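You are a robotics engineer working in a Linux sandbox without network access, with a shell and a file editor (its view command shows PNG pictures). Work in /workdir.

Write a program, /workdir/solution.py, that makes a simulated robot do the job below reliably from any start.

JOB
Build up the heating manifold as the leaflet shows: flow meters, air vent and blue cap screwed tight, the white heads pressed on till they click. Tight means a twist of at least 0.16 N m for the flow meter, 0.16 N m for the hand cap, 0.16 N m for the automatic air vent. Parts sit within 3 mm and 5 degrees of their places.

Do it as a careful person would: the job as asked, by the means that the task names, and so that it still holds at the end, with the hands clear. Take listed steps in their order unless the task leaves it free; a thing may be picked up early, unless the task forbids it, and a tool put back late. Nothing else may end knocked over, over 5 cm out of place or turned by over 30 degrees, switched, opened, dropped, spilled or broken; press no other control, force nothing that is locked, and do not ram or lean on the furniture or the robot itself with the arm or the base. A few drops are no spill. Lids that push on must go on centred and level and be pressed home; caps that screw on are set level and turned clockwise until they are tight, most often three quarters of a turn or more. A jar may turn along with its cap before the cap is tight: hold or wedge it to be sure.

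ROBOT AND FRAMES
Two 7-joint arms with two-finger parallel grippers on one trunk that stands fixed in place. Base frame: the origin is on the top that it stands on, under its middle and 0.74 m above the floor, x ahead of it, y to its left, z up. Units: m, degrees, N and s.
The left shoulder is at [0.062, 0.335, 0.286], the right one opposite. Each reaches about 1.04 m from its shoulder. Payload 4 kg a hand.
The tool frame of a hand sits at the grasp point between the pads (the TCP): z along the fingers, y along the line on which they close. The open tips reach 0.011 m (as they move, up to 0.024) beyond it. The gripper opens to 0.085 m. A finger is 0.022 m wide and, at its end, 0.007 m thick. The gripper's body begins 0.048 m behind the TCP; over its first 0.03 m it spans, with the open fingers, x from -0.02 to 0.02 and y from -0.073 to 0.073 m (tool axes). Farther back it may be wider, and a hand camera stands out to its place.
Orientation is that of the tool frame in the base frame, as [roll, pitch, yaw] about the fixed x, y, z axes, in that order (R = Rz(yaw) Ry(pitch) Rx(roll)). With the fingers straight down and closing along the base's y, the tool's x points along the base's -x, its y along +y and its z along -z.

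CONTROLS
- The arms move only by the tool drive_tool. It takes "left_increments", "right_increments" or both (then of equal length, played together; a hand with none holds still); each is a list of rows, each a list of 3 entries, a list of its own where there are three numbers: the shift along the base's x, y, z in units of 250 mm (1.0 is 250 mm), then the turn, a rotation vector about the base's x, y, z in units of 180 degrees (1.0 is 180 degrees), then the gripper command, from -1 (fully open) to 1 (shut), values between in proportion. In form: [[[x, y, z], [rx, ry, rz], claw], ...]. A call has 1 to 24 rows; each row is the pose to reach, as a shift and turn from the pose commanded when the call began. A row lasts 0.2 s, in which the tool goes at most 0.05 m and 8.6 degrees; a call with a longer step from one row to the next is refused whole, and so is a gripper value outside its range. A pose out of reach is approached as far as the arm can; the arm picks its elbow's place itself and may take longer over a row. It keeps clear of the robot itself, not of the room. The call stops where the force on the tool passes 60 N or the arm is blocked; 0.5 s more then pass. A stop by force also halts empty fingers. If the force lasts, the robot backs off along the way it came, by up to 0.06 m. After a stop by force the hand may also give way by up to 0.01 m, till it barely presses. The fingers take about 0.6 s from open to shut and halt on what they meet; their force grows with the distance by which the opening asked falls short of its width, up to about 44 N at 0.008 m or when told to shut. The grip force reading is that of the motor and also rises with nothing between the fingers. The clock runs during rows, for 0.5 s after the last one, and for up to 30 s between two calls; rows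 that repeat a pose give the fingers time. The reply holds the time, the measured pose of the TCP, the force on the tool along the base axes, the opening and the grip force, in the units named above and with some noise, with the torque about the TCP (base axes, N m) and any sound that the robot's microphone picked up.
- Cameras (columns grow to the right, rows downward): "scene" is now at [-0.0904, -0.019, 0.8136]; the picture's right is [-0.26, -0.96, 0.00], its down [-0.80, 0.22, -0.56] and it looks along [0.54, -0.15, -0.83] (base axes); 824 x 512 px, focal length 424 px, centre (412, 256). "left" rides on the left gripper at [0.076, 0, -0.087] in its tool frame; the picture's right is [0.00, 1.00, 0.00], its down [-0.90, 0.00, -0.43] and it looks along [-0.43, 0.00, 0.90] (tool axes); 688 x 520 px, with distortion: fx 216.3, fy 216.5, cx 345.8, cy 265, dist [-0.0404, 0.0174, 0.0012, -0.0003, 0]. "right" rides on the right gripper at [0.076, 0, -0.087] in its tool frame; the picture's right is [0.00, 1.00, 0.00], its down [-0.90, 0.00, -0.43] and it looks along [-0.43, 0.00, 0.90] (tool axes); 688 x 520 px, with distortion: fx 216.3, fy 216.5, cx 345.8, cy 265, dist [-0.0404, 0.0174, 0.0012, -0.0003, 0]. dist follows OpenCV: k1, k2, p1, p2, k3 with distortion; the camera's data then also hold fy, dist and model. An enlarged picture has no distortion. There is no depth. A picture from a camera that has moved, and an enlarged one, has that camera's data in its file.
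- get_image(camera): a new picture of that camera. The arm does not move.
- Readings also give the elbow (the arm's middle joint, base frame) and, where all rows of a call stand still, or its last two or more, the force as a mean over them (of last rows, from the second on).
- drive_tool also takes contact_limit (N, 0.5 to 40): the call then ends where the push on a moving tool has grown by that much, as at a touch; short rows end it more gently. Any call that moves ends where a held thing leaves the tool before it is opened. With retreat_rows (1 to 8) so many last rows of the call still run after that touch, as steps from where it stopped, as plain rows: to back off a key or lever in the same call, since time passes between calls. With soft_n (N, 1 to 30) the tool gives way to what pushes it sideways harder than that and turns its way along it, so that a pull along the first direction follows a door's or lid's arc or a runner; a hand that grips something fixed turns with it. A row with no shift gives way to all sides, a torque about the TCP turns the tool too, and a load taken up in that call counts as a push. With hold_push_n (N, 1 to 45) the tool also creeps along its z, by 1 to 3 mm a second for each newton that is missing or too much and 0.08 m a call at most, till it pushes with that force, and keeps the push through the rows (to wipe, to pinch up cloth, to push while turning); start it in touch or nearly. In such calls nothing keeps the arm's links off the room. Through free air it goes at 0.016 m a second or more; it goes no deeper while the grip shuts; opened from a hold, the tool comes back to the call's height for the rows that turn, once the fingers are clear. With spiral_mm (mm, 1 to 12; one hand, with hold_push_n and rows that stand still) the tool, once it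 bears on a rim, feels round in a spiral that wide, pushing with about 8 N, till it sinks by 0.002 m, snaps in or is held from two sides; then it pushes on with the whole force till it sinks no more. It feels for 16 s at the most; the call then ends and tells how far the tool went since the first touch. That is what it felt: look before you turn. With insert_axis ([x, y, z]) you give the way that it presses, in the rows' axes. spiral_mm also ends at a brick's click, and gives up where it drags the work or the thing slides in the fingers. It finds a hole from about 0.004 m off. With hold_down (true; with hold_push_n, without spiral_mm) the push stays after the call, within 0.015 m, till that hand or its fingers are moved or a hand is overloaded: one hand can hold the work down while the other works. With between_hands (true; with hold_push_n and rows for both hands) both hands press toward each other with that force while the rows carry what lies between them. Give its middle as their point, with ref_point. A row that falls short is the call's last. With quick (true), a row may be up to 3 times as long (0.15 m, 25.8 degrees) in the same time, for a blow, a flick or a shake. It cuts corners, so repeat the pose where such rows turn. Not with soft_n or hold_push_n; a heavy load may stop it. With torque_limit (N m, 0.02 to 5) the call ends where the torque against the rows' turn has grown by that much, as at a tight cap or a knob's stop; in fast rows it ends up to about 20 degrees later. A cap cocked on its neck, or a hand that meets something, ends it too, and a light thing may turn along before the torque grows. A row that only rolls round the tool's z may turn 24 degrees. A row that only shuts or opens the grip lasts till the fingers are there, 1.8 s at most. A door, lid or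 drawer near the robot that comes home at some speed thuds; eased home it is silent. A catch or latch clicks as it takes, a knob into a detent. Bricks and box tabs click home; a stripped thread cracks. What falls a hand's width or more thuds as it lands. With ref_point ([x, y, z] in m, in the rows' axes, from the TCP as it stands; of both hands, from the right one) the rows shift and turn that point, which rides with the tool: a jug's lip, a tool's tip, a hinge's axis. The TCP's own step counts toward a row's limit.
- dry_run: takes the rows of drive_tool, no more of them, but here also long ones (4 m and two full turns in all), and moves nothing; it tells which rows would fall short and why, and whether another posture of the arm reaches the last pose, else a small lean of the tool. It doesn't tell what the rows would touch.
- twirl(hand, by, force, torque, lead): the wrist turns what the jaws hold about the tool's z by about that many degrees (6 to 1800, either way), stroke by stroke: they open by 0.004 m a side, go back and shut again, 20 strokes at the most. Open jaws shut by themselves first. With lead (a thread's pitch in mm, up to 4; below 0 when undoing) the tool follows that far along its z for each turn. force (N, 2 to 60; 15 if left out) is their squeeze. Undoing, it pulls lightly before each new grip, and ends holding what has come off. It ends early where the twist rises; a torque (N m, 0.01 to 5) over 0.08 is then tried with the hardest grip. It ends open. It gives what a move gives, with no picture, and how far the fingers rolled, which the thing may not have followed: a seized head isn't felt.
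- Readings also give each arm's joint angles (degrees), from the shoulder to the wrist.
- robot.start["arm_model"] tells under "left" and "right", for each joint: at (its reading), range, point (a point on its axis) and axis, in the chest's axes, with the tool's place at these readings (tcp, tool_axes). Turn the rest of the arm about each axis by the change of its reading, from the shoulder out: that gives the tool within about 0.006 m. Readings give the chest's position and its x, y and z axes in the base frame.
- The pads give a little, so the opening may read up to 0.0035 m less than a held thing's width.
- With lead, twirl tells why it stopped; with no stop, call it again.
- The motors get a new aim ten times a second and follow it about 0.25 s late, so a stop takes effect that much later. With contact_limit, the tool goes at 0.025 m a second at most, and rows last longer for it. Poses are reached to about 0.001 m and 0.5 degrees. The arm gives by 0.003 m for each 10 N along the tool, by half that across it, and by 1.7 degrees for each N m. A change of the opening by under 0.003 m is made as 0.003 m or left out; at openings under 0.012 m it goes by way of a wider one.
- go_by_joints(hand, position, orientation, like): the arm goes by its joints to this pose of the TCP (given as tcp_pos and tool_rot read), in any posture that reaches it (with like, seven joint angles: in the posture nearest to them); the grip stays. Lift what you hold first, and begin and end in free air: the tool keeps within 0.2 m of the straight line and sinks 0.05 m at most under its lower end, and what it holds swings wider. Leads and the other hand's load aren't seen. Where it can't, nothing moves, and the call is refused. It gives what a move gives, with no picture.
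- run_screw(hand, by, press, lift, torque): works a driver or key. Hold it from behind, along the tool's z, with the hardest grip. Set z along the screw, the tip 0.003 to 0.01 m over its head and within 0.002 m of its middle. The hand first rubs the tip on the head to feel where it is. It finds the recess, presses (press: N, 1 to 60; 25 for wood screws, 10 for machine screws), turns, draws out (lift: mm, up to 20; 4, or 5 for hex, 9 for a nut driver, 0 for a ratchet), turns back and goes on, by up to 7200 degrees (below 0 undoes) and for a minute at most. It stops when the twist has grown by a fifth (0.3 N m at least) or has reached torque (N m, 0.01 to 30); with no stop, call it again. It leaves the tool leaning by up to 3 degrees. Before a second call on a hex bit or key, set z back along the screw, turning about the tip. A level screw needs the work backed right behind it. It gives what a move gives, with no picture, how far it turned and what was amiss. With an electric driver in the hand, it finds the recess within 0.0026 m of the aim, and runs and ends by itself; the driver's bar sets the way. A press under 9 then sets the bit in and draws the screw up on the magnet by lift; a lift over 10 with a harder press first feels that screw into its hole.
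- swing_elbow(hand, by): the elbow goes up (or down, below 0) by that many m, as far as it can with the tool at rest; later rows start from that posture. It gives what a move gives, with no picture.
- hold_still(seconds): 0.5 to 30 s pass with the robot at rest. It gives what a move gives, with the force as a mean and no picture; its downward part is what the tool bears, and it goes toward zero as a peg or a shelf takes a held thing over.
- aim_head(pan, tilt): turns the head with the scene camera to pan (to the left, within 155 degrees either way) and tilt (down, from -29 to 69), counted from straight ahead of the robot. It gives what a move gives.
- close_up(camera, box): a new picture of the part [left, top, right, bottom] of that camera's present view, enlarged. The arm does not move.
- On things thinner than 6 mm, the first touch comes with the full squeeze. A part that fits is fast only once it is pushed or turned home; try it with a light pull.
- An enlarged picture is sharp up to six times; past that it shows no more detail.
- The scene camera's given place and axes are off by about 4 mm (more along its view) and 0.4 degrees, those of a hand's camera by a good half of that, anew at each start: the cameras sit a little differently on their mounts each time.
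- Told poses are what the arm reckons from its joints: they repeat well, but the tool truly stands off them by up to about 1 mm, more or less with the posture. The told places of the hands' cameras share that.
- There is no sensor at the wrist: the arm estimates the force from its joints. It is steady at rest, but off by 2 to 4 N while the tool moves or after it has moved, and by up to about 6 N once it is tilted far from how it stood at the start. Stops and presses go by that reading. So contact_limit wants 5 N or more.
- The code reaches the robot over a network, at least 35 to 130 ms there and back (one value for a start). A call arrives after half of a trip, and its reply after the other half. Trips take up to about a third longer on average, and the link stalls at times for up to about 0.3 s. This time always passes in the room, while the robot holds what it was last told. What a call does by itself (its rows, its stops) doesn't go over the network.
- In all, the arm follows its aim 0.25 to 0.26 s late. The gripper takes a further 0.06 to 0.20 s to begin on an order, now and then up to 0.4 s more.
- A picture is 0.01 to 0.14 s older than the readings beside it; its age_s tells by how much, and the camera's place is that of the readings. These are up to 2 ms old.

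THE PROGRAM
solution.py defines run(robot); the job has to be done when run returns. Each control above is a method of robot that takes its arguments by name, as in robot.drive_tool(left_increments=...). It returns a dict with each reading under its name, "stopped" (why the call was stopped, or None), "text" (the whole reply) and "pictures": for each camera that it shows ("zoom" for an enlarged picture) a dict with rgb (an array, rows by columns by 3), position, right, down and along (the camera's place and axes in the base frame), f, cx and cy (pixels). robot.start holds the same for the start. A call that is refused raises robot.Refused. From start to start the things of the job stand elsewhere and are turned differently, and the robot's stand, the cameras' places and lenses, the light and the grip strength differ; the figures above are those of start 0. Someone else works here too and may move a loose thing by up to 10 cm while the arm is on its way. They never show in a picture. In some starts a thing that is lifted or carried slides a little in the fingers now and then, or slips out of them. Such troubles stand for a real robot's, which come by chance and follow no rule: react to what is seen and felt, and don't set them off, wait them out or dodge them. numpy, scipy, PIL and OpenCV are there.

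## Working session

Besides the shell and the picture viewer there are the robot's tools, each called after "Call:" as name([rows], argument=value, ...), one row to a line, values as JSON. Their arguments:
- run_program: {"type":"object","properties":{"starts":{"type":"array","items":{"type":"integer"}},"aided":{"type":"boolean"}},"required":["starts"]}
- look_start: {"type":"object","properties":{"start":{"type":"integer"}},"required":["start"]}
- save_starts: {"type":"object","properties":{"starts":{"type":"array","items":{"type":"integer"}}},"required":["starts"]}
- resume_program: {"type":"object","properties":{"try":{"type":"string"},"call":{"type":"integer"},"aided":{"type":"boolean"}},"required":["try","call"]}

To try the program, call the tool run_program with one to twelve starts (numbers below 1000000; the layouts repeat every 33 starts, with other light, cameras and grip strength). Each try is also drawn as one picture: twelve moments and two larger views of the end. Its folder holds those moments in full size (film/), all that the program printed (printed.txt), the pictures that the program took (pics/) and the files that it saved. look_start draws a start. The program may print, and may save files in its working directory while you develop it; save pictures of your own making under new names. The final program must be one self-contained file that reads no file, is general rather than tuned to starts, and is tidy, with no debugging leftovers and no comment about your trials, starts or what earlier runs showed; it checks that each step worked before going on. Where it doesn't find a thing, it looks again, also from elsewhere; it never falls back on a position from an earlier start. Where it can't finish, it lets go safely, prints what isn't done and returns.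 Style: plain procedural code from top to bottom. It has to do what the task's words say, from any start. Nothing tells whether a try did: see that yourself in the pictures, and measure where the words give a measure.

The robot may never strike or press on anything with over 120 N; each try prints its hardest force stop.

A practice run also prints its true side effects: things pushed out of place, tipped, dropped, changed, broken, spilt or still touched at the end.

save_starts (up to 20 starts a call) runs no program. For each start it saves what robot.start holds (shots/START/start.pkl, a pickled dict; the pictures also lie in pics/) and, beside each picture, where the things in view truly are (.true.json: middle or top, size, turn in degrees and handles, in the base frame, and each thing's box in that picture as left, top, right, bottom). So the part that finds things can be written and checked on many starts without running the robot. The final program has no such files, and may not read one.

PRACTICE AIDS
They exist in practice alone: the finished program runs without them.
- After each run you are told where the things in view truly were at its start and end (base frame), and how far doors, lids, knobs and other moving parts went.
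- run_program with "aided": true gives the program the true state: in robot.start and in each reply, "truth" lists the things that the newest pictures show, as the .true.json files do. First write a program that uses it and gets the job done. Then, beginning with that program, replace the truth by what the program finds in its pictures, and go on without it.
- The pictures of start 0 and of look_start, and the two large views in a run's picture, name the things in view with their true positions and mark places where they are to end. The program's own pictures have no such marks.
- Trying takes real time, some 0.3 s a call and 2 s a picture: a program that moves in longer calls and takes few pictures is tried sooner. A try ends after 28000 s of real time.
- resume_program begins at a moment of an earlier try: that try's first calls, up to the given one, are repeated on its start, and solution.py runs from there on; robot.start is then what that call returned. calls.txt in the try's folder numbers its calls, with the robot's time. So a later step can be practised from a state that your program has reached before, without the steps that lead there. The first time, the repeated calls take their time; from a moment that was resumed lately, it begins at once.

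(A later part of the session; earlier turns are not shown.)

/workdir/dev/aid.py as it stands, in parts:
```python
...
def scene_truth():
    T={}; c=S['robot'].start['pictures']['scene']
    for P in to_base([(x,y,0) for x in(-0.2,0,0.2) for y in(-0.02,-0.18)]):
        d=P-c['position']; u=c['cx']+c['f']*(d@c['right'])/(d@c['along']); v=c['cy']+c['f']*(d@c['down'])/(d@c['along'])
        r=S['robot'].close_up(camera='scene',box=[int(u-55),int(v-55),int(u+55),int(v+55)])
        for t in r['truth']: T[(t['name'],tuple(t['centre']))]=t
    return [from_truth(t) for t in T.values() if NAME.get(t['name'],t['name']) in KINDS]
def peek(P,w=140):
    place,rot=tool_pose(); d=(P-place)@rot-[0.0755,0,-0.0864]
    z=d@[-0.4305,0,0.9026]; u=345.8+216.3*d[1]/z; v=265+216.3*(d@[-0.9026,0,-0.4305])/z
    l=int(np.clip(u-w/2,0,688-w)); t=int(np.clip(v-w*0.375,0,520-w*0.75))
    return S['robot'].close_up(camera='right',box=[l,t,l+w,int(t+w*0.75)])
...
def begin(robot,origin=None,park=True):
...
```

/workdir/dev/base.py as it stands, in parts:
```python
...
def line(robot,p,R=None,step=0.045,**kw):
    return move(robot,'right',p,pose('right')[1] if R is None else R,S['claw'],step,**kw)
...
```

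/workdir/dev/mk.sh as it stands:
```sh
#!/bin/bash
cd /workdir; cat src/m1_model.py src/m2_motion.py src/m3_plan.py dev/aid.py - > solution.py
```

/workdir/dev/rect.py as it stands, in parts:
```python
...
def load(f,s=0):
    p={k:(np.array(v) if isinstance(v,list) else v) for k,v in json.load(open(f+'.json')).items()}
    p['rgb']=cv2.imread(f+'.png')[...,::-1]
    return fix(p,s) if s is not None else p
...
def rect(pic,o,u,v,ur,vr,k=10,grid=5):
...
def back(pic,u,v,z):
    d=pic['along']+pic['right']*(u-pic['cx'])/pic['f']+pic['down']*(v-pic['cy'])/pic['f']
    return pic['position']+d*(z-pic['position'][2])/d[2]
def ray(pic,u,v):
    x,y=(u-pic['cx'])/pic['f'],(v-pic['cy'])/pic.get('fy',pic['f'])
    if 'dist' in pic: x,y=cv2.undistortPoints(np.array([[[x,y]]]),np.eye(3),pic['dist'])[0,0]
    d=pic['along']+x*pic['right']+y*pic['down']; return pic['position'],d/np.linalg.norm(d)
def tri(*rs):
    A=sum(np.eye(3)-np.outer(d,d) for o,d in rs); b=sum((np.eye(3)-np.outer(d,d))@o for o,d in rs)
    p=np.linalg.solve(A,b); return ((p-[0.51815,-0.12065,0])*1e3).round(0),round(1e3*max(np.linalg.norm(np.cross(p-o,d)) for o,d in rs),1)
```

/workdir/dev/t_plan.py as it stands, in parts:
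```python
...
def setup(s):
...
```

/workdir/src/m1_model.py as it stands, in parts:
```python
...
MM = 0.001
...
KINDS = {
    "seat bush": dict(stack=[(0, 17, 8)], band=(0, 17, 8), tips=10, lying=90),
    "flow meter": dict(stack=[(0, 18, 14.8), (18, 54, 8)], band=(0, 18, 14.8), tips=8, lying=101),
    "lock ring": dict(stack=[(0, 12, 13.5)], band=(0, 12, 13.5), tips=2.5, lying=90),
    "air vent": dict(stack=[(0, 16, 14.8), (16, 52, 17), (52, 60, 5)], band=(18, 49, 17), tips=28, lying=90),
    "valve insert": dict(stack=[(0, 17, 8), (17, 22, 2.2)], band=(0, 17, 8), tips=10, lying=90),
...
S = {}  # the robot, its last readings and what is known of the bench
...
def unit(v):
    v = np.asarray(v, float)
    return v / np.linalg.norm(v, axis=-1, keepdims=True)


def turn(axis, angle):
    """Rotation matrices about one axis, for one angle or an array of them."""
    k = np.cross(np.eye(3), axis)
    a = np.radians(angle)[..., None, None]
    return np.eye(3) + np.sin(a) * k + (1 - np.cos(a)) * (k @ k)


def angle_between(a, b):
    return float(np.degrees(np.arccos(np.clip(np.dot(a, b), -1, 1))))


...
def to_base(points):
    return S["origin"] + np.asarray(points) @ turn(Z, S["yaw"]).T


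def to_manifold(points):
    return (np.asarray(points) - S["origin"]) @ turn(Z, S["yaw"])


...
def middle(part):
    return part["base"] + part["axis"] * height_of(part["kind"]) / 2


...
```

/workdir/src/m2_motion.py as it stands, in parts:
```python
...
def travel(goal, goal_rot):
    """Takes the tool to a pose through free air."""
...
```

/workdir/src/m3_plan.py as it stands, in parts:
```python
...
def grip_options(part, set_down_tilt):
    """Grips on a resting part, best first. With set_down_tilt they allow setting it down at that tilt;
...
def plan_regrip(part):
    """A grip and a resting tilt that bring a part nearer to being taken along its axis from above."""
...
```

Call:
run_program(starts=[0], aided=true)

```text
start 0: the program crashed; ended at 125 s after 99 calls; force stops 0; side effects: none; picture: runs/013_start0/film.png
truly, at the start (base frame, m): heating manifold middle [0.524, -0.12, 0.053], turned 0.0 degrees; seat bush middle [0.683, -0.244, 0.009], turned 21.0 degrees; lock ring middle [0.301, -0.26, 0.006], turned 93.0 degrees; valve insert middle [0.319, -0.208, 0.011], turned -141.0 degrees; seat bush middle [0.333, -0.17, 0.009], turned 144.0 degrees; lock ring middle [0.364, -0.316, 0.006], turned 46.0 degrees; valve insert middle [0.443, -0.349, 0.011], turned 58.0 degrees; seat bush middle [0.726, -0.36, 0.009], turned -56.0 degrees; lock ring middle [0.551, -0.234, 0.006], turned 4.0 degrees; valve insert middle [0.729, -0.297, 0.011], turned -27.0 degrees; dial thermometer middle [0.787, -0.206, 0.013], turned -10.0 degrees; flow meter middle [0.479, -0.264, 0.013], turned 131.0 degrees; flow meter middle [0.272, -0.104, 0.013], turned -146.0 degrees; flow meter middle [0.568, -0.341, 0.013], turned 7.0 degrees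; actuator head middle [0.399, -0.241, 0.019], turned 69.0 degrees; actuator head middle [0.722, -0.112, 0.019], turned 48.0 degrees
truly, at the end (base frame, m): heating manifold middle [0.524, -0.12, 0.053], turned 0.0 degrees; seat bush middle [0.519, -0.08, 0.098], turned 6.0 degrees; lock ring middle [0.301, -0.26, 0.006], turned 93.0 degrees; valve insert middle [0.319, -0.208, 0.011], turned -141.0 degrees; seat bush middle [0.461, -0.08, 0.098], turned 114.0 degrees; lock ring middle [0.364, -0.316, 0.006], turned 46.0 degrees; valve insert middle [0.443, -0.349, 0.011], turned 58.0 degrees; seat bush middle [0.577, -0.08, 0.103], turned -56.0 degrees; lock ring middle [0.551, -0.234, 0.006], turned 4.0 degrees; valve insert middle [0.729, -0.297, 0.011], turned -27.0 degrees; dial thermometer middle [0.787, -0.206, 0.013], turned -10.0 degrees; flow meter middle [0.632, -0.274, 0.013], turned -113.0 degrees; flow meter middle [0.272, -0.104, 0.013], turned -146.0 degrees; flow meter middle [0.568, -0.341, 0.013], turned 7.0 degrees; actuator head middle [0.399, -0.241, 0.019], turned 69.0 degrees; actuator head middle [0.722, -0.112, 0.019], turned 48.0 degrees
s 36.4 [0.4609, -0.0795, 0.1299] j7 -37.1 F [-7.1, -2.7, 35.9] Tz 0.03 w 0.0 33.5  []
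   seat bush ([0.461, -0.08, 0.098], 0, 114.0)
press 56.8 [0.5198, -0.0795, 0.1299] j7 -32.7 F [-8.2, -6.3, 40.5] Tz -0.19 w 0.0 34.0  []
   seat bush ([0.519, -0.08, 0.098], 0, 6.0)
press 77.8 [0.5758, -0.0809, 0.1356] j7 -29.2 F [-11.2, -5.4, 35.2] Tz 0.1 w 0.0 33.4  []
   seat bush ([0.577, -0.08, 0.103], 1, -56.0)
regrip flow meter 101 100
lifted 85.8 [0.4902, -0.2765, 0.0584] j7 -52.2 F [2.1, -0.2, -1.3] Tz -0.13 w 0.0295 43.7  []
   in hand ([0.479, -0.264, 0.043], 101, 133.0)
   expected [ 0.479  -0.2637  0.0431]
down 90.2 [0.648, -0.2706, 0.0284] j7 -10.5 F [0.7, 1.0, 3.3] Tz 0.0 w 0.0295 43.6  []
   set flow meter 101 err [-1.1 -2.4 -0. ] 35
regrip flow meter 101 100
lifted 97.6 [0.6483, -0.273, 0.0587] j7 -11.2 F [0.9, -0.6, -2.0] Tz -0.12 w 0.0295 43.3  []
   in hand ([0.631, -0.273, 0.043], 101, -142.0)
   expected [ 0.6302 -0.2724  0.0431]
down 100.8 [0.6489, -0.2711, 0.0283] j7 -11.5 F [0.8, 0.4, 3.4] Tz -0.03 w 0.0295 43.5  []
   set flow meter 101 err [-0.1 -2.4 -0. ] 54
regrip flow meter 101 100
lifted 108.5 [0.648, -0.2729, 0.0589] j7 -10.5 F [2.0, 0.4, -2.2] Tz -0.43 w 0.0295 43.5  []
   in hand ([0.632, -0.273, 0.043], 101, -123.0)
   expected [ 0.6312 -0.2731  0.0432]
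down 111.5 [0.6482, -0.2706, 0.0292] j7 -10.8 F [1.9, 0.0, 4.1] Tz -0.01 w 0.0295 43.7  []
   set flow meter 101 err [ 0.9 -0.4 -0. ] 55
regrip flow meter 101 100
lifted 119.3 [0.6493, -0.2716, 0.0595] j7 -10.0 F [1.6, 0.9, -0.5] Tz -0.1 w 0.0295 44.1  []
   in hand ([0.632, -0.272, 0.043], 101, -125.0)
   expected [ 0.6317 -0.2717  0.0435]
down 122.3 [0.6494, -0.2705, 0.029] j7 -11.9 F [0.5, 0.2, 2.8] Tz -0.13 w 0.0295 44.0  []
   set flow meter 101 err [ 0.9 -3.4 -0. ] 66
got 124.8 [0.6477, -0.271, 0.0884] j7 -11.2 F [1.2, 0.7, -1.3] Tz -0.13 w 0.0456 0.0  []
Traceback (most recent call last):
  File "solution.py", line 649, in run
    travel(*over(P,0,0.02)); straight(*over(P,0,0.003),step=0.01); tell('hover','flow meter',P)
            ~~~~^^^^^^^^^^
  File "solution.py", line 625, in over
    rot=downward(heading); return P+lift*Z-rot@S['held']['base'],rot
                                               ~~~~~~~~~^^^^^^^^
TypeError: 'NoneType' object is not subscriptable
```

```bash
cd /workdir
cat > dev/t_fail.py <<'EOF'
__name__='x'
exec(open('/workdir/dev/t_plan.py').read())
order=list(KINDS)
for s in range(33):
    setup(s)
    for p in sorted(S['loose'],key=lambda p:order.index(p['kind'])):
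        tilt=angle_between(p['axis'],Z)
        g=grip_options(p,None)
        if not g:
            try: plan_regrip(p)
            except Failed:
                keep=S['loose']; S['loose']=[p]
                try: plan_regrip(p); alone='ok'
                except Failed: alone='FAIL' if not grip_options(p,None) else 'top'
                S['loose']=keep
                d=middle(p)[:2]-S['arm']['point'][1][:2]
                near=sorted([(round(np.linalg.norm(middle(q)-middle(p))*1e3),q['kind'][-4:]) for q in keep if q is not p])[:1]
                print(s,p['kind'],'M',(to_manifold(middle(p))*1e3).round()[:2],'r %.2f'%np.linalg.norm(d),'tilt %.0f'%tilt,'head %.0f'%(np.degrees(np.arctan2(*p['axis'][1::-1]))-S['yaw']),'alone',alone,near,len(grip_options(p,0)),len(grip_options(p,KINDS[p['kind']]['lying'])))
        S['loose']=[q for q in S['loose'] if q is not p]
EOF
python3 dev/t_fail.py
```

```text
0 thermometer M [269. -86.] r 0.73 tilt 50 head -10 alone FAIL [] 0 0
1 actuator head M [314. -80.] r 0.77 tilt 90 head 8 alone FAIL [(183, 'eter')] 0 0
1 thermometer M [241.  87.] r 0.75 tilt 0 head 3 alone FAIL [] 0 0
4 actuator head M [259. -67.] r 0.73 tilt 90 head -175 alone FAIL [(126, 'eter')] 0 0
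5 lock ring M [-174.   36.] r 0.37 tilt 0 head 0 alone FAIL [(136, 'ring')] 0 6
6 actuator head M [247.  32.] r 0.75 tilt 90 head -7 alone FAIL [(232, 'head')] 0 0
7 actuator head M [ 310. -214.] r 0.73 tilt 90 head -133 alone FAIL [(308, 'eter')] 0 0
9 seat bush M [241.  81.] r 0.72 tilt 0 head 1 alone FAIL [(81, 'head')] 0 0
9 flow meter M [-186.   37.] r 0.32 tilt 101 head -81 alone FAIL [(178, 'eter')] 0 0
9 valve insert M [ 237. -153.] r 0.68 tilt 0 head 1 alone FAIL [(112, 'eter')] 0 0
13 thermometer M [ 260. -164.] r 0.72 tilt 0 head 0 alone FAIL [] 0 0
14 lock ring M [-155.   58.] r 0.40 tilt 0 head 0 alone FAIL [(221, 'head')] 0 0
15 flow meter M [-174.   52.] r 0.37 tilt 101 head 161 alone FAIL [(101, 'ring')] 0 0
16 flow meter M [-224.   38.] r 0.27 tilt 101 head 40 alone FAIL [(180, 'ring')] 0 0
17 seat bush M [159.  64.] r 0.68 tilt 0 head 0 alone FAIL [(68, 'head')] 0 0
17 actuator head M [226.  59.] r 0.74 tilt 90 head 123 alone FAIL [(138, 'eter')] 0 0
19 actuator head M [249.  25.] r 0.74 tilt 90 head -170 alone FAIL [(82, 'eter')] 0 0
20 actuator head M [239.  44.] r 0.77 tilt 90 head -177 alone FAIL [(220, 'eter')] 0 0
21 lock ring M [-223.   93.] r 0.28 tilt 0 head 0 alone FAIL [(196, 'sert')] 0 0
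21 actuator head M [ 310. -100.] r 0.72 tilt 90 head -97 alone FAIL [(158, 'eter')] 0 0
22 valve insert M [ 243. -118.] r 0.76 tilt 0 head 1 alone FAIL [(73, 'eter')] 0 0
23 actuator head M [301. -72.] r 0.77 tilt 90 head -7 alone FAIL [(186, 'head')] 0 0
24 seat bush M [196.  75.] r 0.64 tilt 0 head 2 alone FAIL [(76, 'head')] 0 0
24 flow meter M [-177.   19.] r 0.31 tilt 101 head -76 alone FAIL [(201, 'ring')] 0 0
24 thermometer M [ 330. -135.] r 0.71 tilt 0 head 2 alone FAIL [] 0 0
27 actuator head M [270. -67.] r 0.73 tilt 90 head -171 alone FAIL [(129, 'eter')] 0 0
30 seat bush M [-182.   67.] r 0.29 tilt 0 head 0 alone FAIL [(89, 'eter')] 0 0
31 flow meter M [181. -11.] r 0.67 tilt 101 head -46 alone FAIL [(93, 'eter')] 0 0
```

```bash
cd /workdir
cat > dev/t_far.py <<'EOF'
__name__='x'
exec(open('/workdir/dev/t_plan.py').read())
ims=[]
for s in range(33):
    st=setup(s); c=st['pictures']['scene']
    U,V=np.meshgrid(np.arange(160,-300,-2.2),np.arange(420,130,-2.2))
    P=to_base(np.stack([V,U,0*U],-1).reshape(-1,3)*MM); d=P-c['position']
    u=c['cx']+c['f']*(d@c['right'])/(d@c['along']); v=c['cy']+c['f']*(d@c['down'])/(d@c['along'])
    im=cv2.remap(np.ascontiguousarray(c['rgb'][...,::-1]),u.reshape(U.shape).astype('f4'),v.reshape(U.shape).astype('f4'),cv2.INTER_CUBIC)
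    px=lambda x,y:(int((160-y)/2.2),int((420-x)/2.2))
    cv2.rectangle(im,px(233,-100),px(284,-150),(0,255,0),1); cv2.line(im,px(350,160),px(350,100),(0,255,0),1); cv2.line(im,px(350,-200),px(350,-300),(0,255,0),1)
    cv2.putText(im,str(s),(2,12),0,0.45,(0,255,255),1); ims.append(im)
ims+= [ims[0]*0]*3
cv2.imwrite('/tmp/a.png',np.vstack([np.hstack(ims[i:i+6]) for i in range(0,36,6)]))
EOF
python3 dev/t_far.py
```

```text
(no output)
```

View /tmp/a.png

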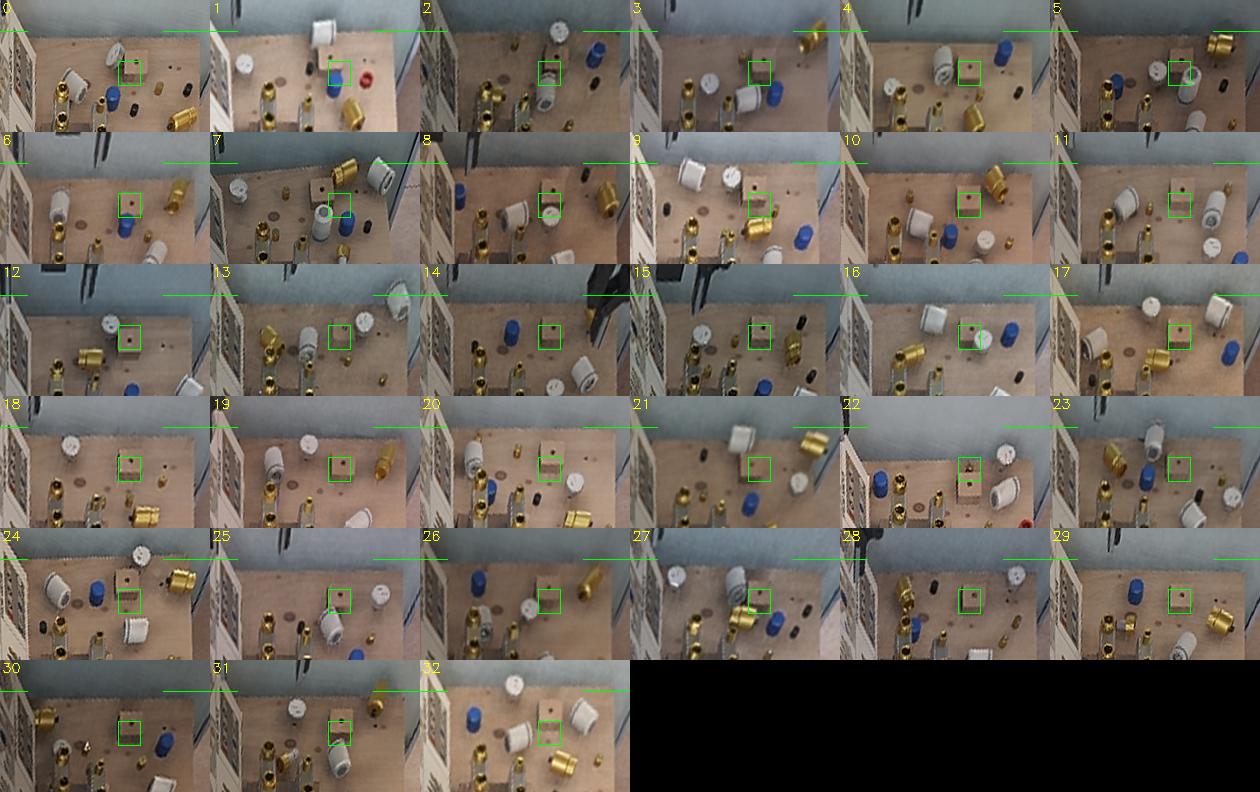

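```bash
cd /workdir
cat > dev/t_far2.py <<'EOF'
__name__='x'
exec(open('/workdir/dev/t_plan.py').read())
ims=[]
for s in [0,1,7,12,22,24]:
    st=setup(s); c=st['pictures']['scene']; k=2.0
    U,V=np.meshgrid(np.arange(300,-560,-k),np.arange(950,100,-k))
    P=np.stack([V,U,0*U],-1).reshape(-1,3)*MM; d=P-c['position']
    u=c['cx']+c['f']*(d@c['right'])/(d@c['along']); v=c['cy']+c['f']*(d@c['down'])/(d@c['along'])
    im=cv2.remap(np.ascontiguousarray(c['rgb'][...,::-1]),u.reshape(U.shape).astype('f4'),v.reshape(U.shape).astype('f4'),cv2.INTER_CUBIC)
    px=lambda x,y:(int((300-y)/k),int((950-x)/k))
    for x in range(200,950,100): cv2.line(im,px(x,-560),px(x,-530),(0,255,0),1); cv2.putText(im,str(x),px(x,-490),0,0.35,(0,255,0),1)
    for y in range(-500,300,100): cv2.line(im,px(100,y),px(130,y),(0,255,0),1); cv2.putText(im,str(y),px(130,y),0,0.35,(0,128,0),1)
    cv2.putText(im,'%d %s %.1f'%(s,(S['origin'][:2]*1e3).round(),S['yaw']),(2,12),0,0.45,(0,255,255),1); ims.append(im)
cv2.imwrite('/tmp/a.png',np.vstack([np.hstack(ims[i:i+3]) for i in range(0,6,3)]))
for s in range(33): setup(s); print(s,(S['origin'][:2]*1e3).round(),S['yaw'],end=' | ')
EOF
python3 dev/t_far2.py
```

```text
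0 [ 518. -120.] 0.0 | 1 [ 514. -134.] -3.0 | 2 [ 468. -220.] 0.0 | 3 [ 518. -120.] 0.0 | 4 [ 518. -170.] 0.0 | 5 [ 518. -120.] 0.0 | 6 [ 518. -120.] 0.0 | 7 [ 502. -131.] -5.0 | 8 [ 568. -170.] 0.0 | 9 [ 502. -185.] -1.0 | 10 [ 518. -120.] 0.0 | 11 [ 518. -120.] 0.0 | 12 [ 518. -120.] 0.0 | 13 [ 518. -120.] 0.0 | 14 [ 518. -120.] 0.0 | 15 [ 568. -220.] 0.0 | 16 [ 468. -170.] 0.0 | 17 [ 518. -120.] 0.0 | 18 [ 518. -120.] 0.0 | 19 [ 518. -120.] 0.0 | 20 [ 568. -170.] 0.0 | 21 [ 468. -220.] 0.0 | 22 [ 576. -126.] -1.0 | 23 [ 518. -120.] 0.0 | 24 [ 441. -128.] -2.0 | 25 [ 518. -120.] 0.0 | 26 [ 518. -120.] 0.0 | 27 [ 514. -235.] 2.0 | 28 [ 561. -221.] 0.0 | 29 [ 518. -120.] 0.0 | 30 [ 468. -220.] 0.0 | 31 [ 518. -120.] 0.0 | 32 [ 494. -128.] 0.0 | 
```

View /tmp/a.png

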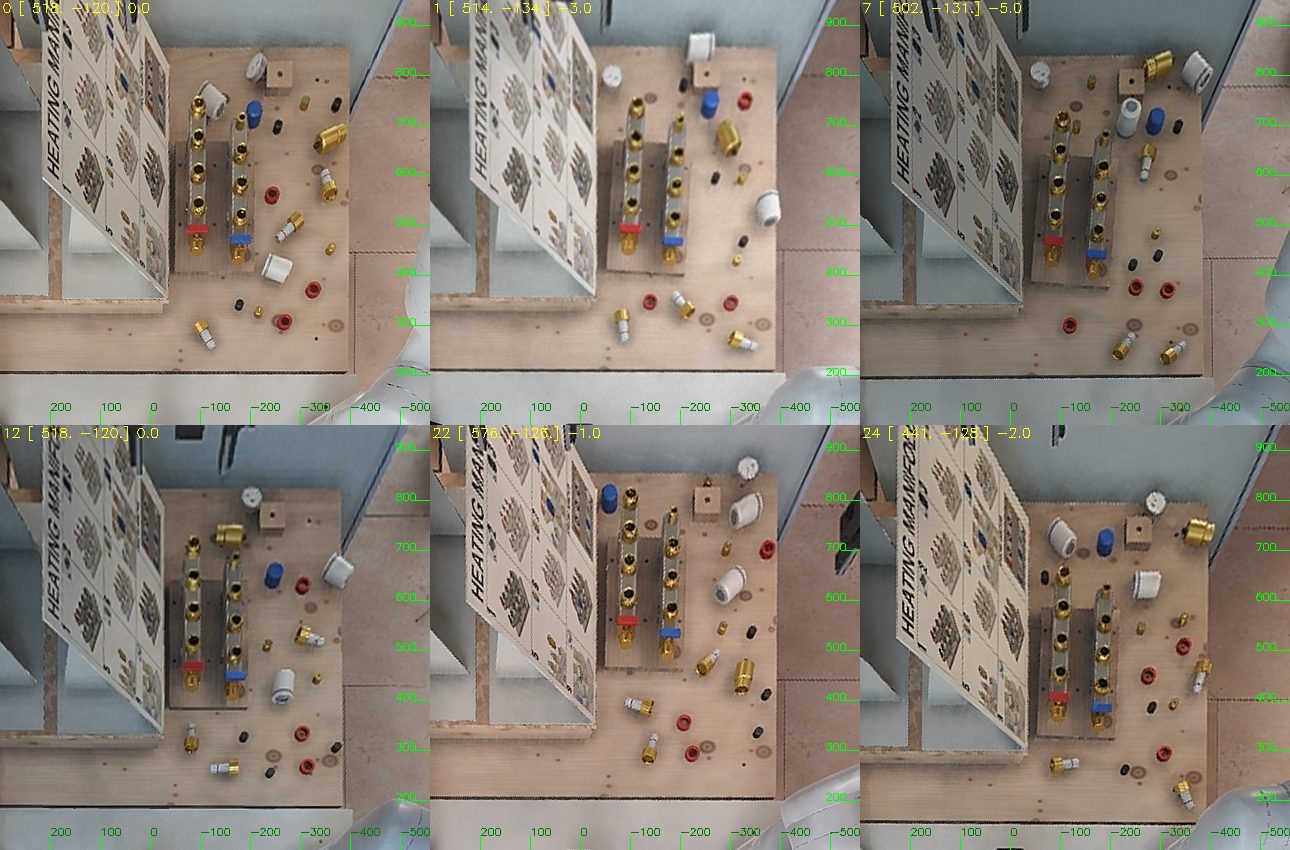

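```bash
cd /workdir
dev/mk.sh <<'EOF'
def look_from(cam,at):
    a=unit(np.subtract(at,cam)); best=None
    C=np.array([[0,1,0],[-0.9026,0,-0.4305],[-0.4305,0,0.9026]]).T
    d=unit(-Z+a*a[2]); R0=np.array([np.cross(d,a),d,a]).T@C.T
    # aim the vertical line of sight of the tool a bit lower
    for spin in (0,20,-20,45,-45,90,-90):
        R=turn(a,spin)@R0@turn(Y,14); p=np.array(cam)-R@[0.0755,0,-0.0864]
        try: travel(p,R); break
        except Failed as e: print('no',spin,e)
    peek(np.array(at),260); peek(np.array(at),130)
def run(robot):
    begin(robot,(0.51815,-0.12065,0))
    look_from((0.66,-0.27,0.22),(0.69,-0.05,0.04))
    look_from((0.56,-0.30,0.22),(0.80,-0.10,0.02))
    look_from((0.33,-0.28,0.22),(0.36,-0.05,0.04))
    look_from((0.27,-0.18,0.26),(0.36,-0.05,0.04))
    look_from((0.52,-0.34,0.19),(0.52,-0.12,0.04))
    look_from((0.70,-0.09,0.28),(0.69,-0.07,0.0))
    look_from((0.40,-0.09,0.28),(0.39,-0.07,0.0))
    look_from((0.72,-0.33,0.28),(0.83,-0.33,0.0))
EOF
```

```text
(no output)
```

Call:
run_program(starts=[0], aided=true)

```text
start 0: the program ran to its end; ended at 69 s after 41 calls; force stops 0; side effects: none; picture: runs/014_start0/film.png
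truly, at the start (base frame, m): heating manifold middle [0.524, -0.12, 0.053], turned 0.0 degrees; seat bush middle [0.683, -0.244, 0.009], turned 21.0 degrees; lock ring middle [0.301, -0.26, 0.006], turned 93.0 degrees; valve insert middle [0.319, -0.208, 0.011], turned -141.0 degrees; seat bush middle [0.333, -0.17, 0.009], turned 144.0 degrees; lock ring middle [0.364, -0.316, 0.006], turned 46.0 degrees; valve insert middle [0.443, -0.349, 0.011], turned 58.0 degrees; seat bush middle [0.726, -0.36, 0.009], turned -56.0 degrees; lock ring middle [0.551, -0.234, 0.006], turned 4.0 degrees; valve insert middle [0.729, -0.297, 0.011], turned -27.0 degrees; dial thermometer middle [0.787, -0.206, 0.013], turned -10.0 degrees; flow meter middle [0.479, -0.264, 0.013], turned 131.0 degrees; flow meter middle [0.272, -0.104, 0.013], turned -146.0 degrees; flow meter middle [0.568, -0.341, 0.013], turned 7.0 degrees; actuator head middle [0.399, -0.241, 0.019], turned 69.0 degrees; actuator head middle [0.722, -0.112, 0.019], turned 48.0 degrees
truly, at the end (base frame, m): heating manifold middle [0.524, -0.12, 0.053], turned 0.0 degrees; seat bush middle [0.683, -0.244, 0.009], turned 21.0 degrees; lock ring middle [0.301, -0.26, 0.006], turned 93.0 degrees; valve insert middle [0.319, -0.208, 0.011], turned -141.0 degrees; seat bush middle [0.333, -0.17, 0.009], turned 144.0 degrees; lock ring middle [0.364, -0.316, 0.006], turned 46.0 degrees; valve insert middle [0.443, -0.349, 0.011], turned 58.0 degrees; seat bush middle [0.726, -0.36, 0.009], turned -56.0 degrees; lock ring middle [0.551, -0.234, 0.006], turned 4.0 degrees; valve insert middle [0.729, -0.297, 0.011], turned -27.0 degrees; dial thermometer middle [0.787, -0.206, 0.013], turned -10.0 degrees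; flow meter middle [0.479, -0.264, 0.013], turned 131.0 degrees; flow meter middle [0.272, -0.104, 0.013], turned -146.0 degrees; flow meter middle [0.568, -0.341, 0.013], turned 7.0 degrees; actuator head middle [0.399, -0.241, 0.019], turned 69.0 degrees; actuator head middle [0.722, -0.112, 0.019], turned 48.0 degrees
drift [21. 11. 49.  1. 43. 29. 14.] [-16.  75.   0.  69. -84.  95. 144.]
drift [32. 14. 43.  1. 12. 42. 21.] [ -18.   70.    0.  118. -122.  101. -173.]
drift [15.  3. 18.  0.  5. 16.  9.] [ -35.   69.    0.  129.  -63.   83. -164.]
no 0 a pose is out of reach
no 20 a pose is out of reach
no -20 a pose is out of reach
no 45 a pose is out of reach
no -45 a pose is out of reach
no 90 a pose is out of reach
drift [16.  2. 22.  1.  7.  9.  9.] [  -4.   30.    0.  127.  -53.   63. -155.]
drift [36. 38. 86.  1. 82. 36. 63.] [-26.  76.   0.  85. -67. 103. 162.]
no 0 a pose is out of reach
drift [18. 15. 73.  2. 70.  5. 30.] [  3.  61.   0.  47. -44.  81. 104.]
drift [41. 32. 81.  1. 73. 13. 69.] [  7.  35.   0. 106. -46.  66. 140.]
no 0 a pose is out of reach
drift [17.  4. 26.  1.  7. 11. 19.] [   9.   42.    0.  107.  141.   33. -166.]
```

```bash
cd /workdir; ls runs/014_start0/pics/*.png | tr '\n' ' '; F=$(ls runs/014_start0/pics/*zoom.png | tail -16); python3 - $F <<'EOF'
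import sys,cv2,numpy as np
f=sys.argv[1:]
sel=[f[i] for i in (0,2,4,6)]
ims=[cv2.imread(x) for x in sel]; print(sel)
cv2.imwrite('/tmp/a.png',np.vstack([np.hstack(ims[:2]),np.hstack(ims[2:])]))
EOF
```

```text
runs/014_start0/pics/000_left.png runs/014_start0/pics/000_right.png runs/014_start0/pics/000_scene.png runs/014_start0/pics/007_zoom.png runs/014_start0/pics/008_zoom.png runs/014_start0/pics/009_zoom.png runs/014_start0/pics/010_zoom.png runs/014_start0/pics/011_zoom.png runs/014_start0/pics/012_zoom.png runs/014_start0/pics/016_zoom.png runs/014_start0/pics/017_zoom.png runs/014_start0/pics/023_zoom.png runs/014_start0/pics/024_zoom.png runs/014_start0/pics/026_zoom.png runs/014_start0/pics/027_zoom.png runs/014_start0/pics/030_zoom.png runs/014_start0/pics/031_zoom.png runs/014_start0/pics/036_zoom.png runs/014_start0/pics/037_zoom.png runs/014_start0/pics/040_zoom.png runs/014_start0/pics/041_zoom.png runs/014_start0/pics/043_zoom.png runs/014_start0/pics/044_zoom.png runs/014_start0/pics/050_zoom.png runs/014_start0/pics/051_zoom.png ['runs/014_start0/pics/016_zoom.png', 'runs/014_start0/pics/023_zoom.png', 'runs/014_start0/pics/026_zoom.png', 'runs/014_start0/pics/030_zoom.png']
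```

View /tmp/a.png

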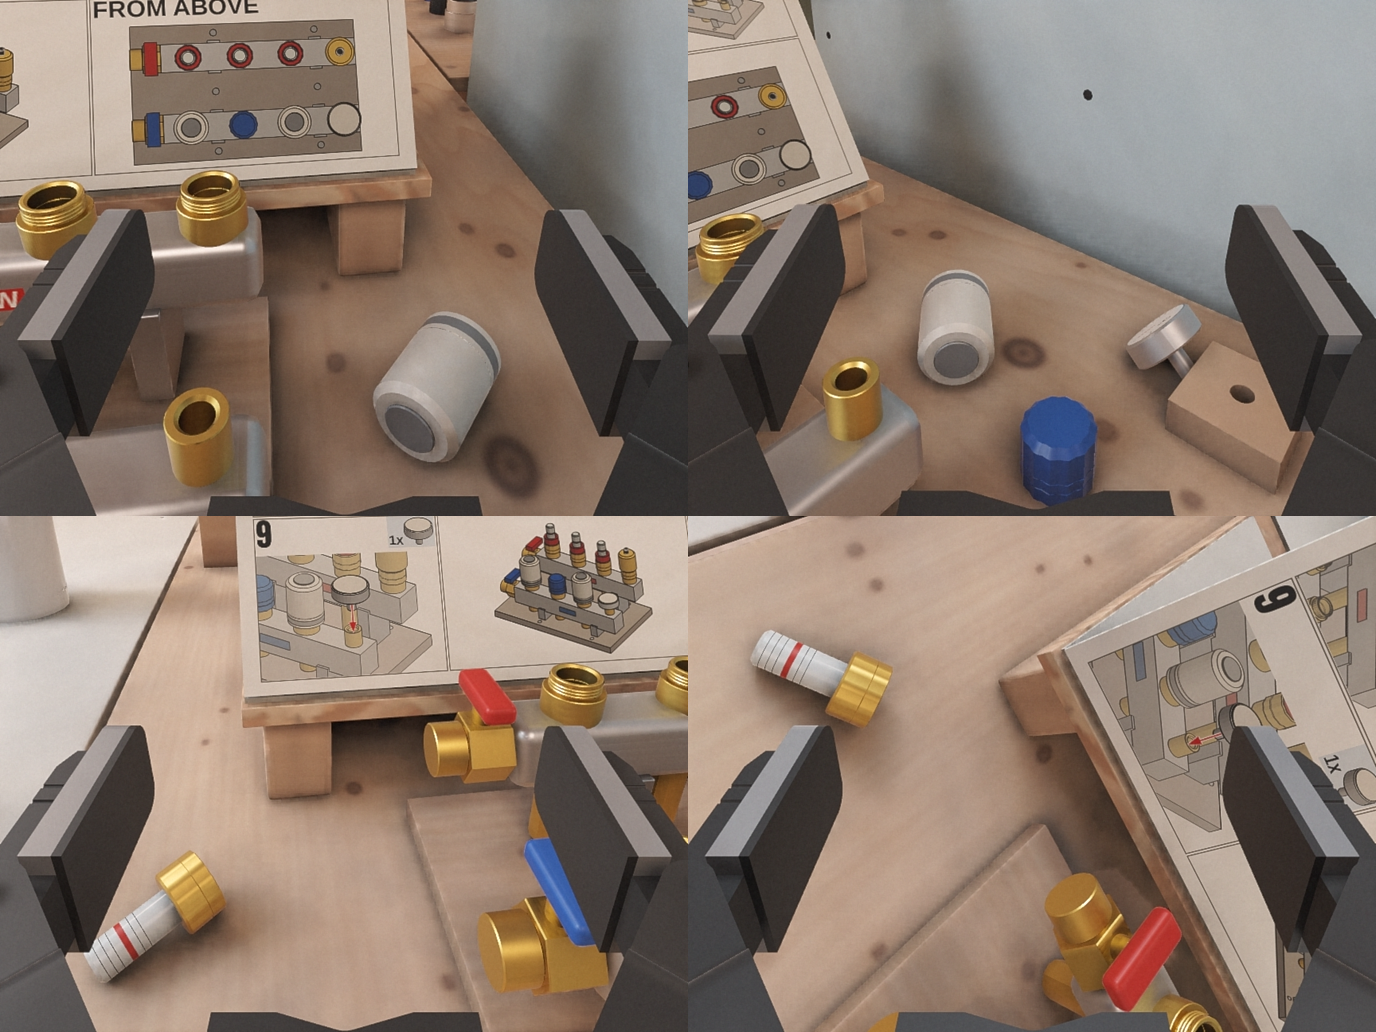

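```bash
cd /workdir; cat > /tmp/m.py <<'EOF'
exec(open('dev/rect.py').read())
P={n:load(f'runs/014_start0/pics/{n:03d}_zoom') for n in (16,23,26,30,36,40,43,50)}
def b(n,u,v,z=0): return (back(P[n],u,v,z)*1e3).round(0)
def t(*a):
    p,e=tri(*[ray(P[n],u,v) for n,u,v in a]); return p+[518.15,-120.65,0],e
print('far leg',b(16,339,274),b(16,401,271)); print('near leg',b(26,271,281),b(26,330,280))
print('deck far top',t((16,430,176),(23,195,185)),'leaf',t((16,416,168),(23,182,182)))
print('deck near top',t((26,243,187),(30,352,137)),'leaf',t((26,246,181),(30,375,134)))
print('board near',t((26,408,282),(30,357,309)))
print('wall',b(23,172,157),b(23,552,318),b(16,467,98),b(16,545,212))
print('block bottom',b(23,590,492),b(23,480,432))
print('bench near edge',b(26,190,37),b(26,112,200))
ims=[cv2.imread(f'runs/014_start0/pics/{n:03d}_zoom.png') for n in (36,40,43,50)]
cv2.imwrite('/tmp/a.png',np.vstack([np.hstack(ims[:2]),np.hstack(ims[2:])]))
EOF
python3 /tmp/m.py
```

```text
far leg [693. -18.   0.] [730. -20.  -0.]
near leg [323. -17.   0.] [358. -21.   0.]
deck far top (array([738.15, -33.65,  72.  ]), np.float64(0.9)) leaf (array([731.15, -30.65,  75.  ]), np.float64(0.9))
deck near top (array([310.15, -39.65,  76.  ]), np.float64(3.0)) leaf (array([313.15, -27.65,  74.  ]), np.float64(0.7))
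board near (array([398.15, -42.65,  13.  ]), np.float64(0.4))
wall [846. 162.   0.] [ 853. -219.    0.] [854. 223.   0.] [841.  26.   0.]
block bottom [ 755. -272.    0.] [ 752. -223.    0.]
bench near edge [215. 526.   0.] [210.  87.   0.]
```

View /tmp/a.png

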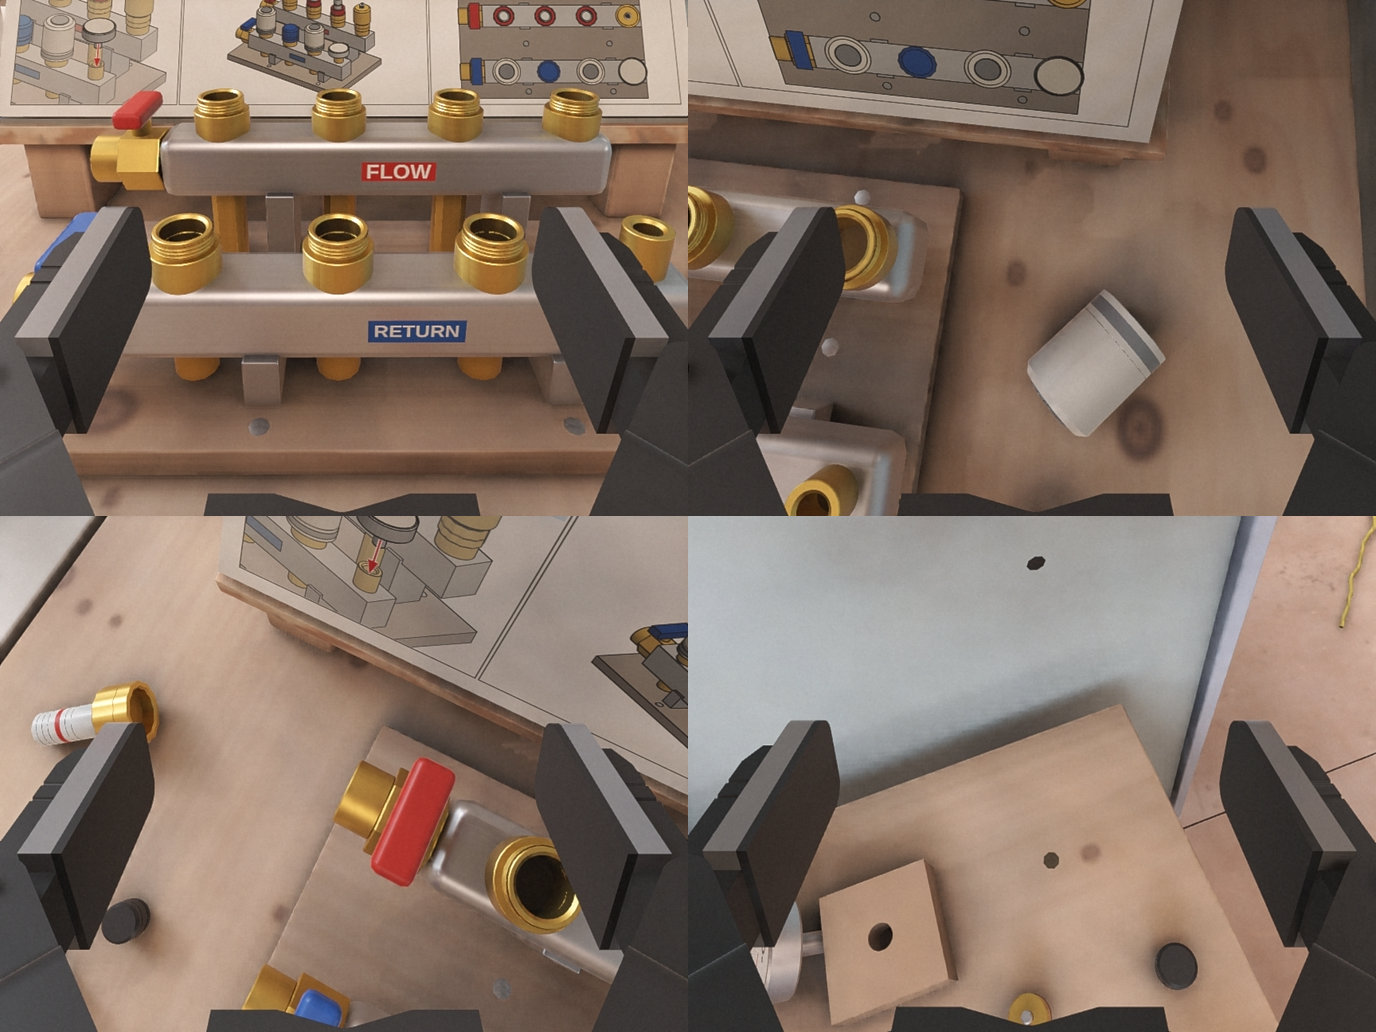

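```bash
cd /workdir; cat > /tmp/m.py <<'EOF'
exec(open('dev/rect.py').read())
P={n:load(f'runs/014_start0/pics/{n:03d}_zoom') for n in (16,23,26,30,36,40,43,50)}
def b(n,u,v,z=0): return (back(P[n],u,v,z)*1e3).round(0)
def t(*a):
    p,e=tri(*[ray(P[n],u,v) for n,u,v in a]); return p+[518.15,-120.65,0],e
print('board far',t((40,274,188),(16,268,297)),b(40,274,188,.012),'deck',b(40,478,144,.074),'bar end',b(40,237,260,.084))
print('deck',b(43,215,67,.074),'board',b(43,385,211,.012),'valve',b(43,340,294,.07),[b(43,*p,.102) for p in [(420,241),(455,256),(408,369),(372,352)]])
print('bench',b(50,433,189),b(50,152,289),b(50,587,514),b(43,0,128),b(43,97,0))
print('block',t((50,237,344),(23,522,343)),t((50,132,384),(23,480,398)),[b(50,*p,.018) for p in [(237,344),(132,384),(260,466),(144,508),(192,420)]])
print('hole',t((50,347,47),(23,399,95)))
for n,u,v in [(50,347,47),(23,399,95),(23,140,35)]:
    o,d=ray(P[n],u,v); print([((o+d*(x-o[0])/d[0])*1e3).round() for x in(.86,.88,.9)])
print('board front',b(36,300,475),b(36,300,451,.012))
EOF
python3 /tmp/m.py
```

```text
board far (array([653.15, -42.65,  11.  ]), np.float64(0.2)) [653. -43.  12.] deck [739. -28.  74.] bar end [657. -82.  84.]
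deck [314. -34.  74.] board [399. -45.  12.] valve [398. -88.  70.] [array([413., -63., 102.]), array([425., -63., 102.]), array([425., -99., 102.]), array([414., -99., 102.])]
bench [ 849. -390.    0.] [ 850. -230.    0.] [ 695. -388.    0.] [201. -94.   0.] [203.  -8.   0.]
block (array([ 798.15, -247.65,   20.  ]), np.float64(24.7)) (array([ 824.15, -191.65,  -56.  ]), np.float64(0.1)) [array([ 802., -272.,   18.]), array([ 802., -222.,   18.]), array([ 752., -271.,   18.]), array([ 753., -222.,   18.]), array([ 778., -246.,   18.])]
hole (array([ 677.15, -290.65,  238.  ]), np.float64(73.8))
[array([ 860., -358.,  122.]), array([ 880., -362.,   99.]), array([ 900., -366.,   76.])]
[array([860., -98., 113.]), array([880., -84., 106.]), array([900., -71.,  99.])]
[array([860., 220., 113.]), array([880., 255., 106.]), array([900., 290.,  99.])]
board front [ 505. -198.    0.] [ 505. -199.   12.]
```

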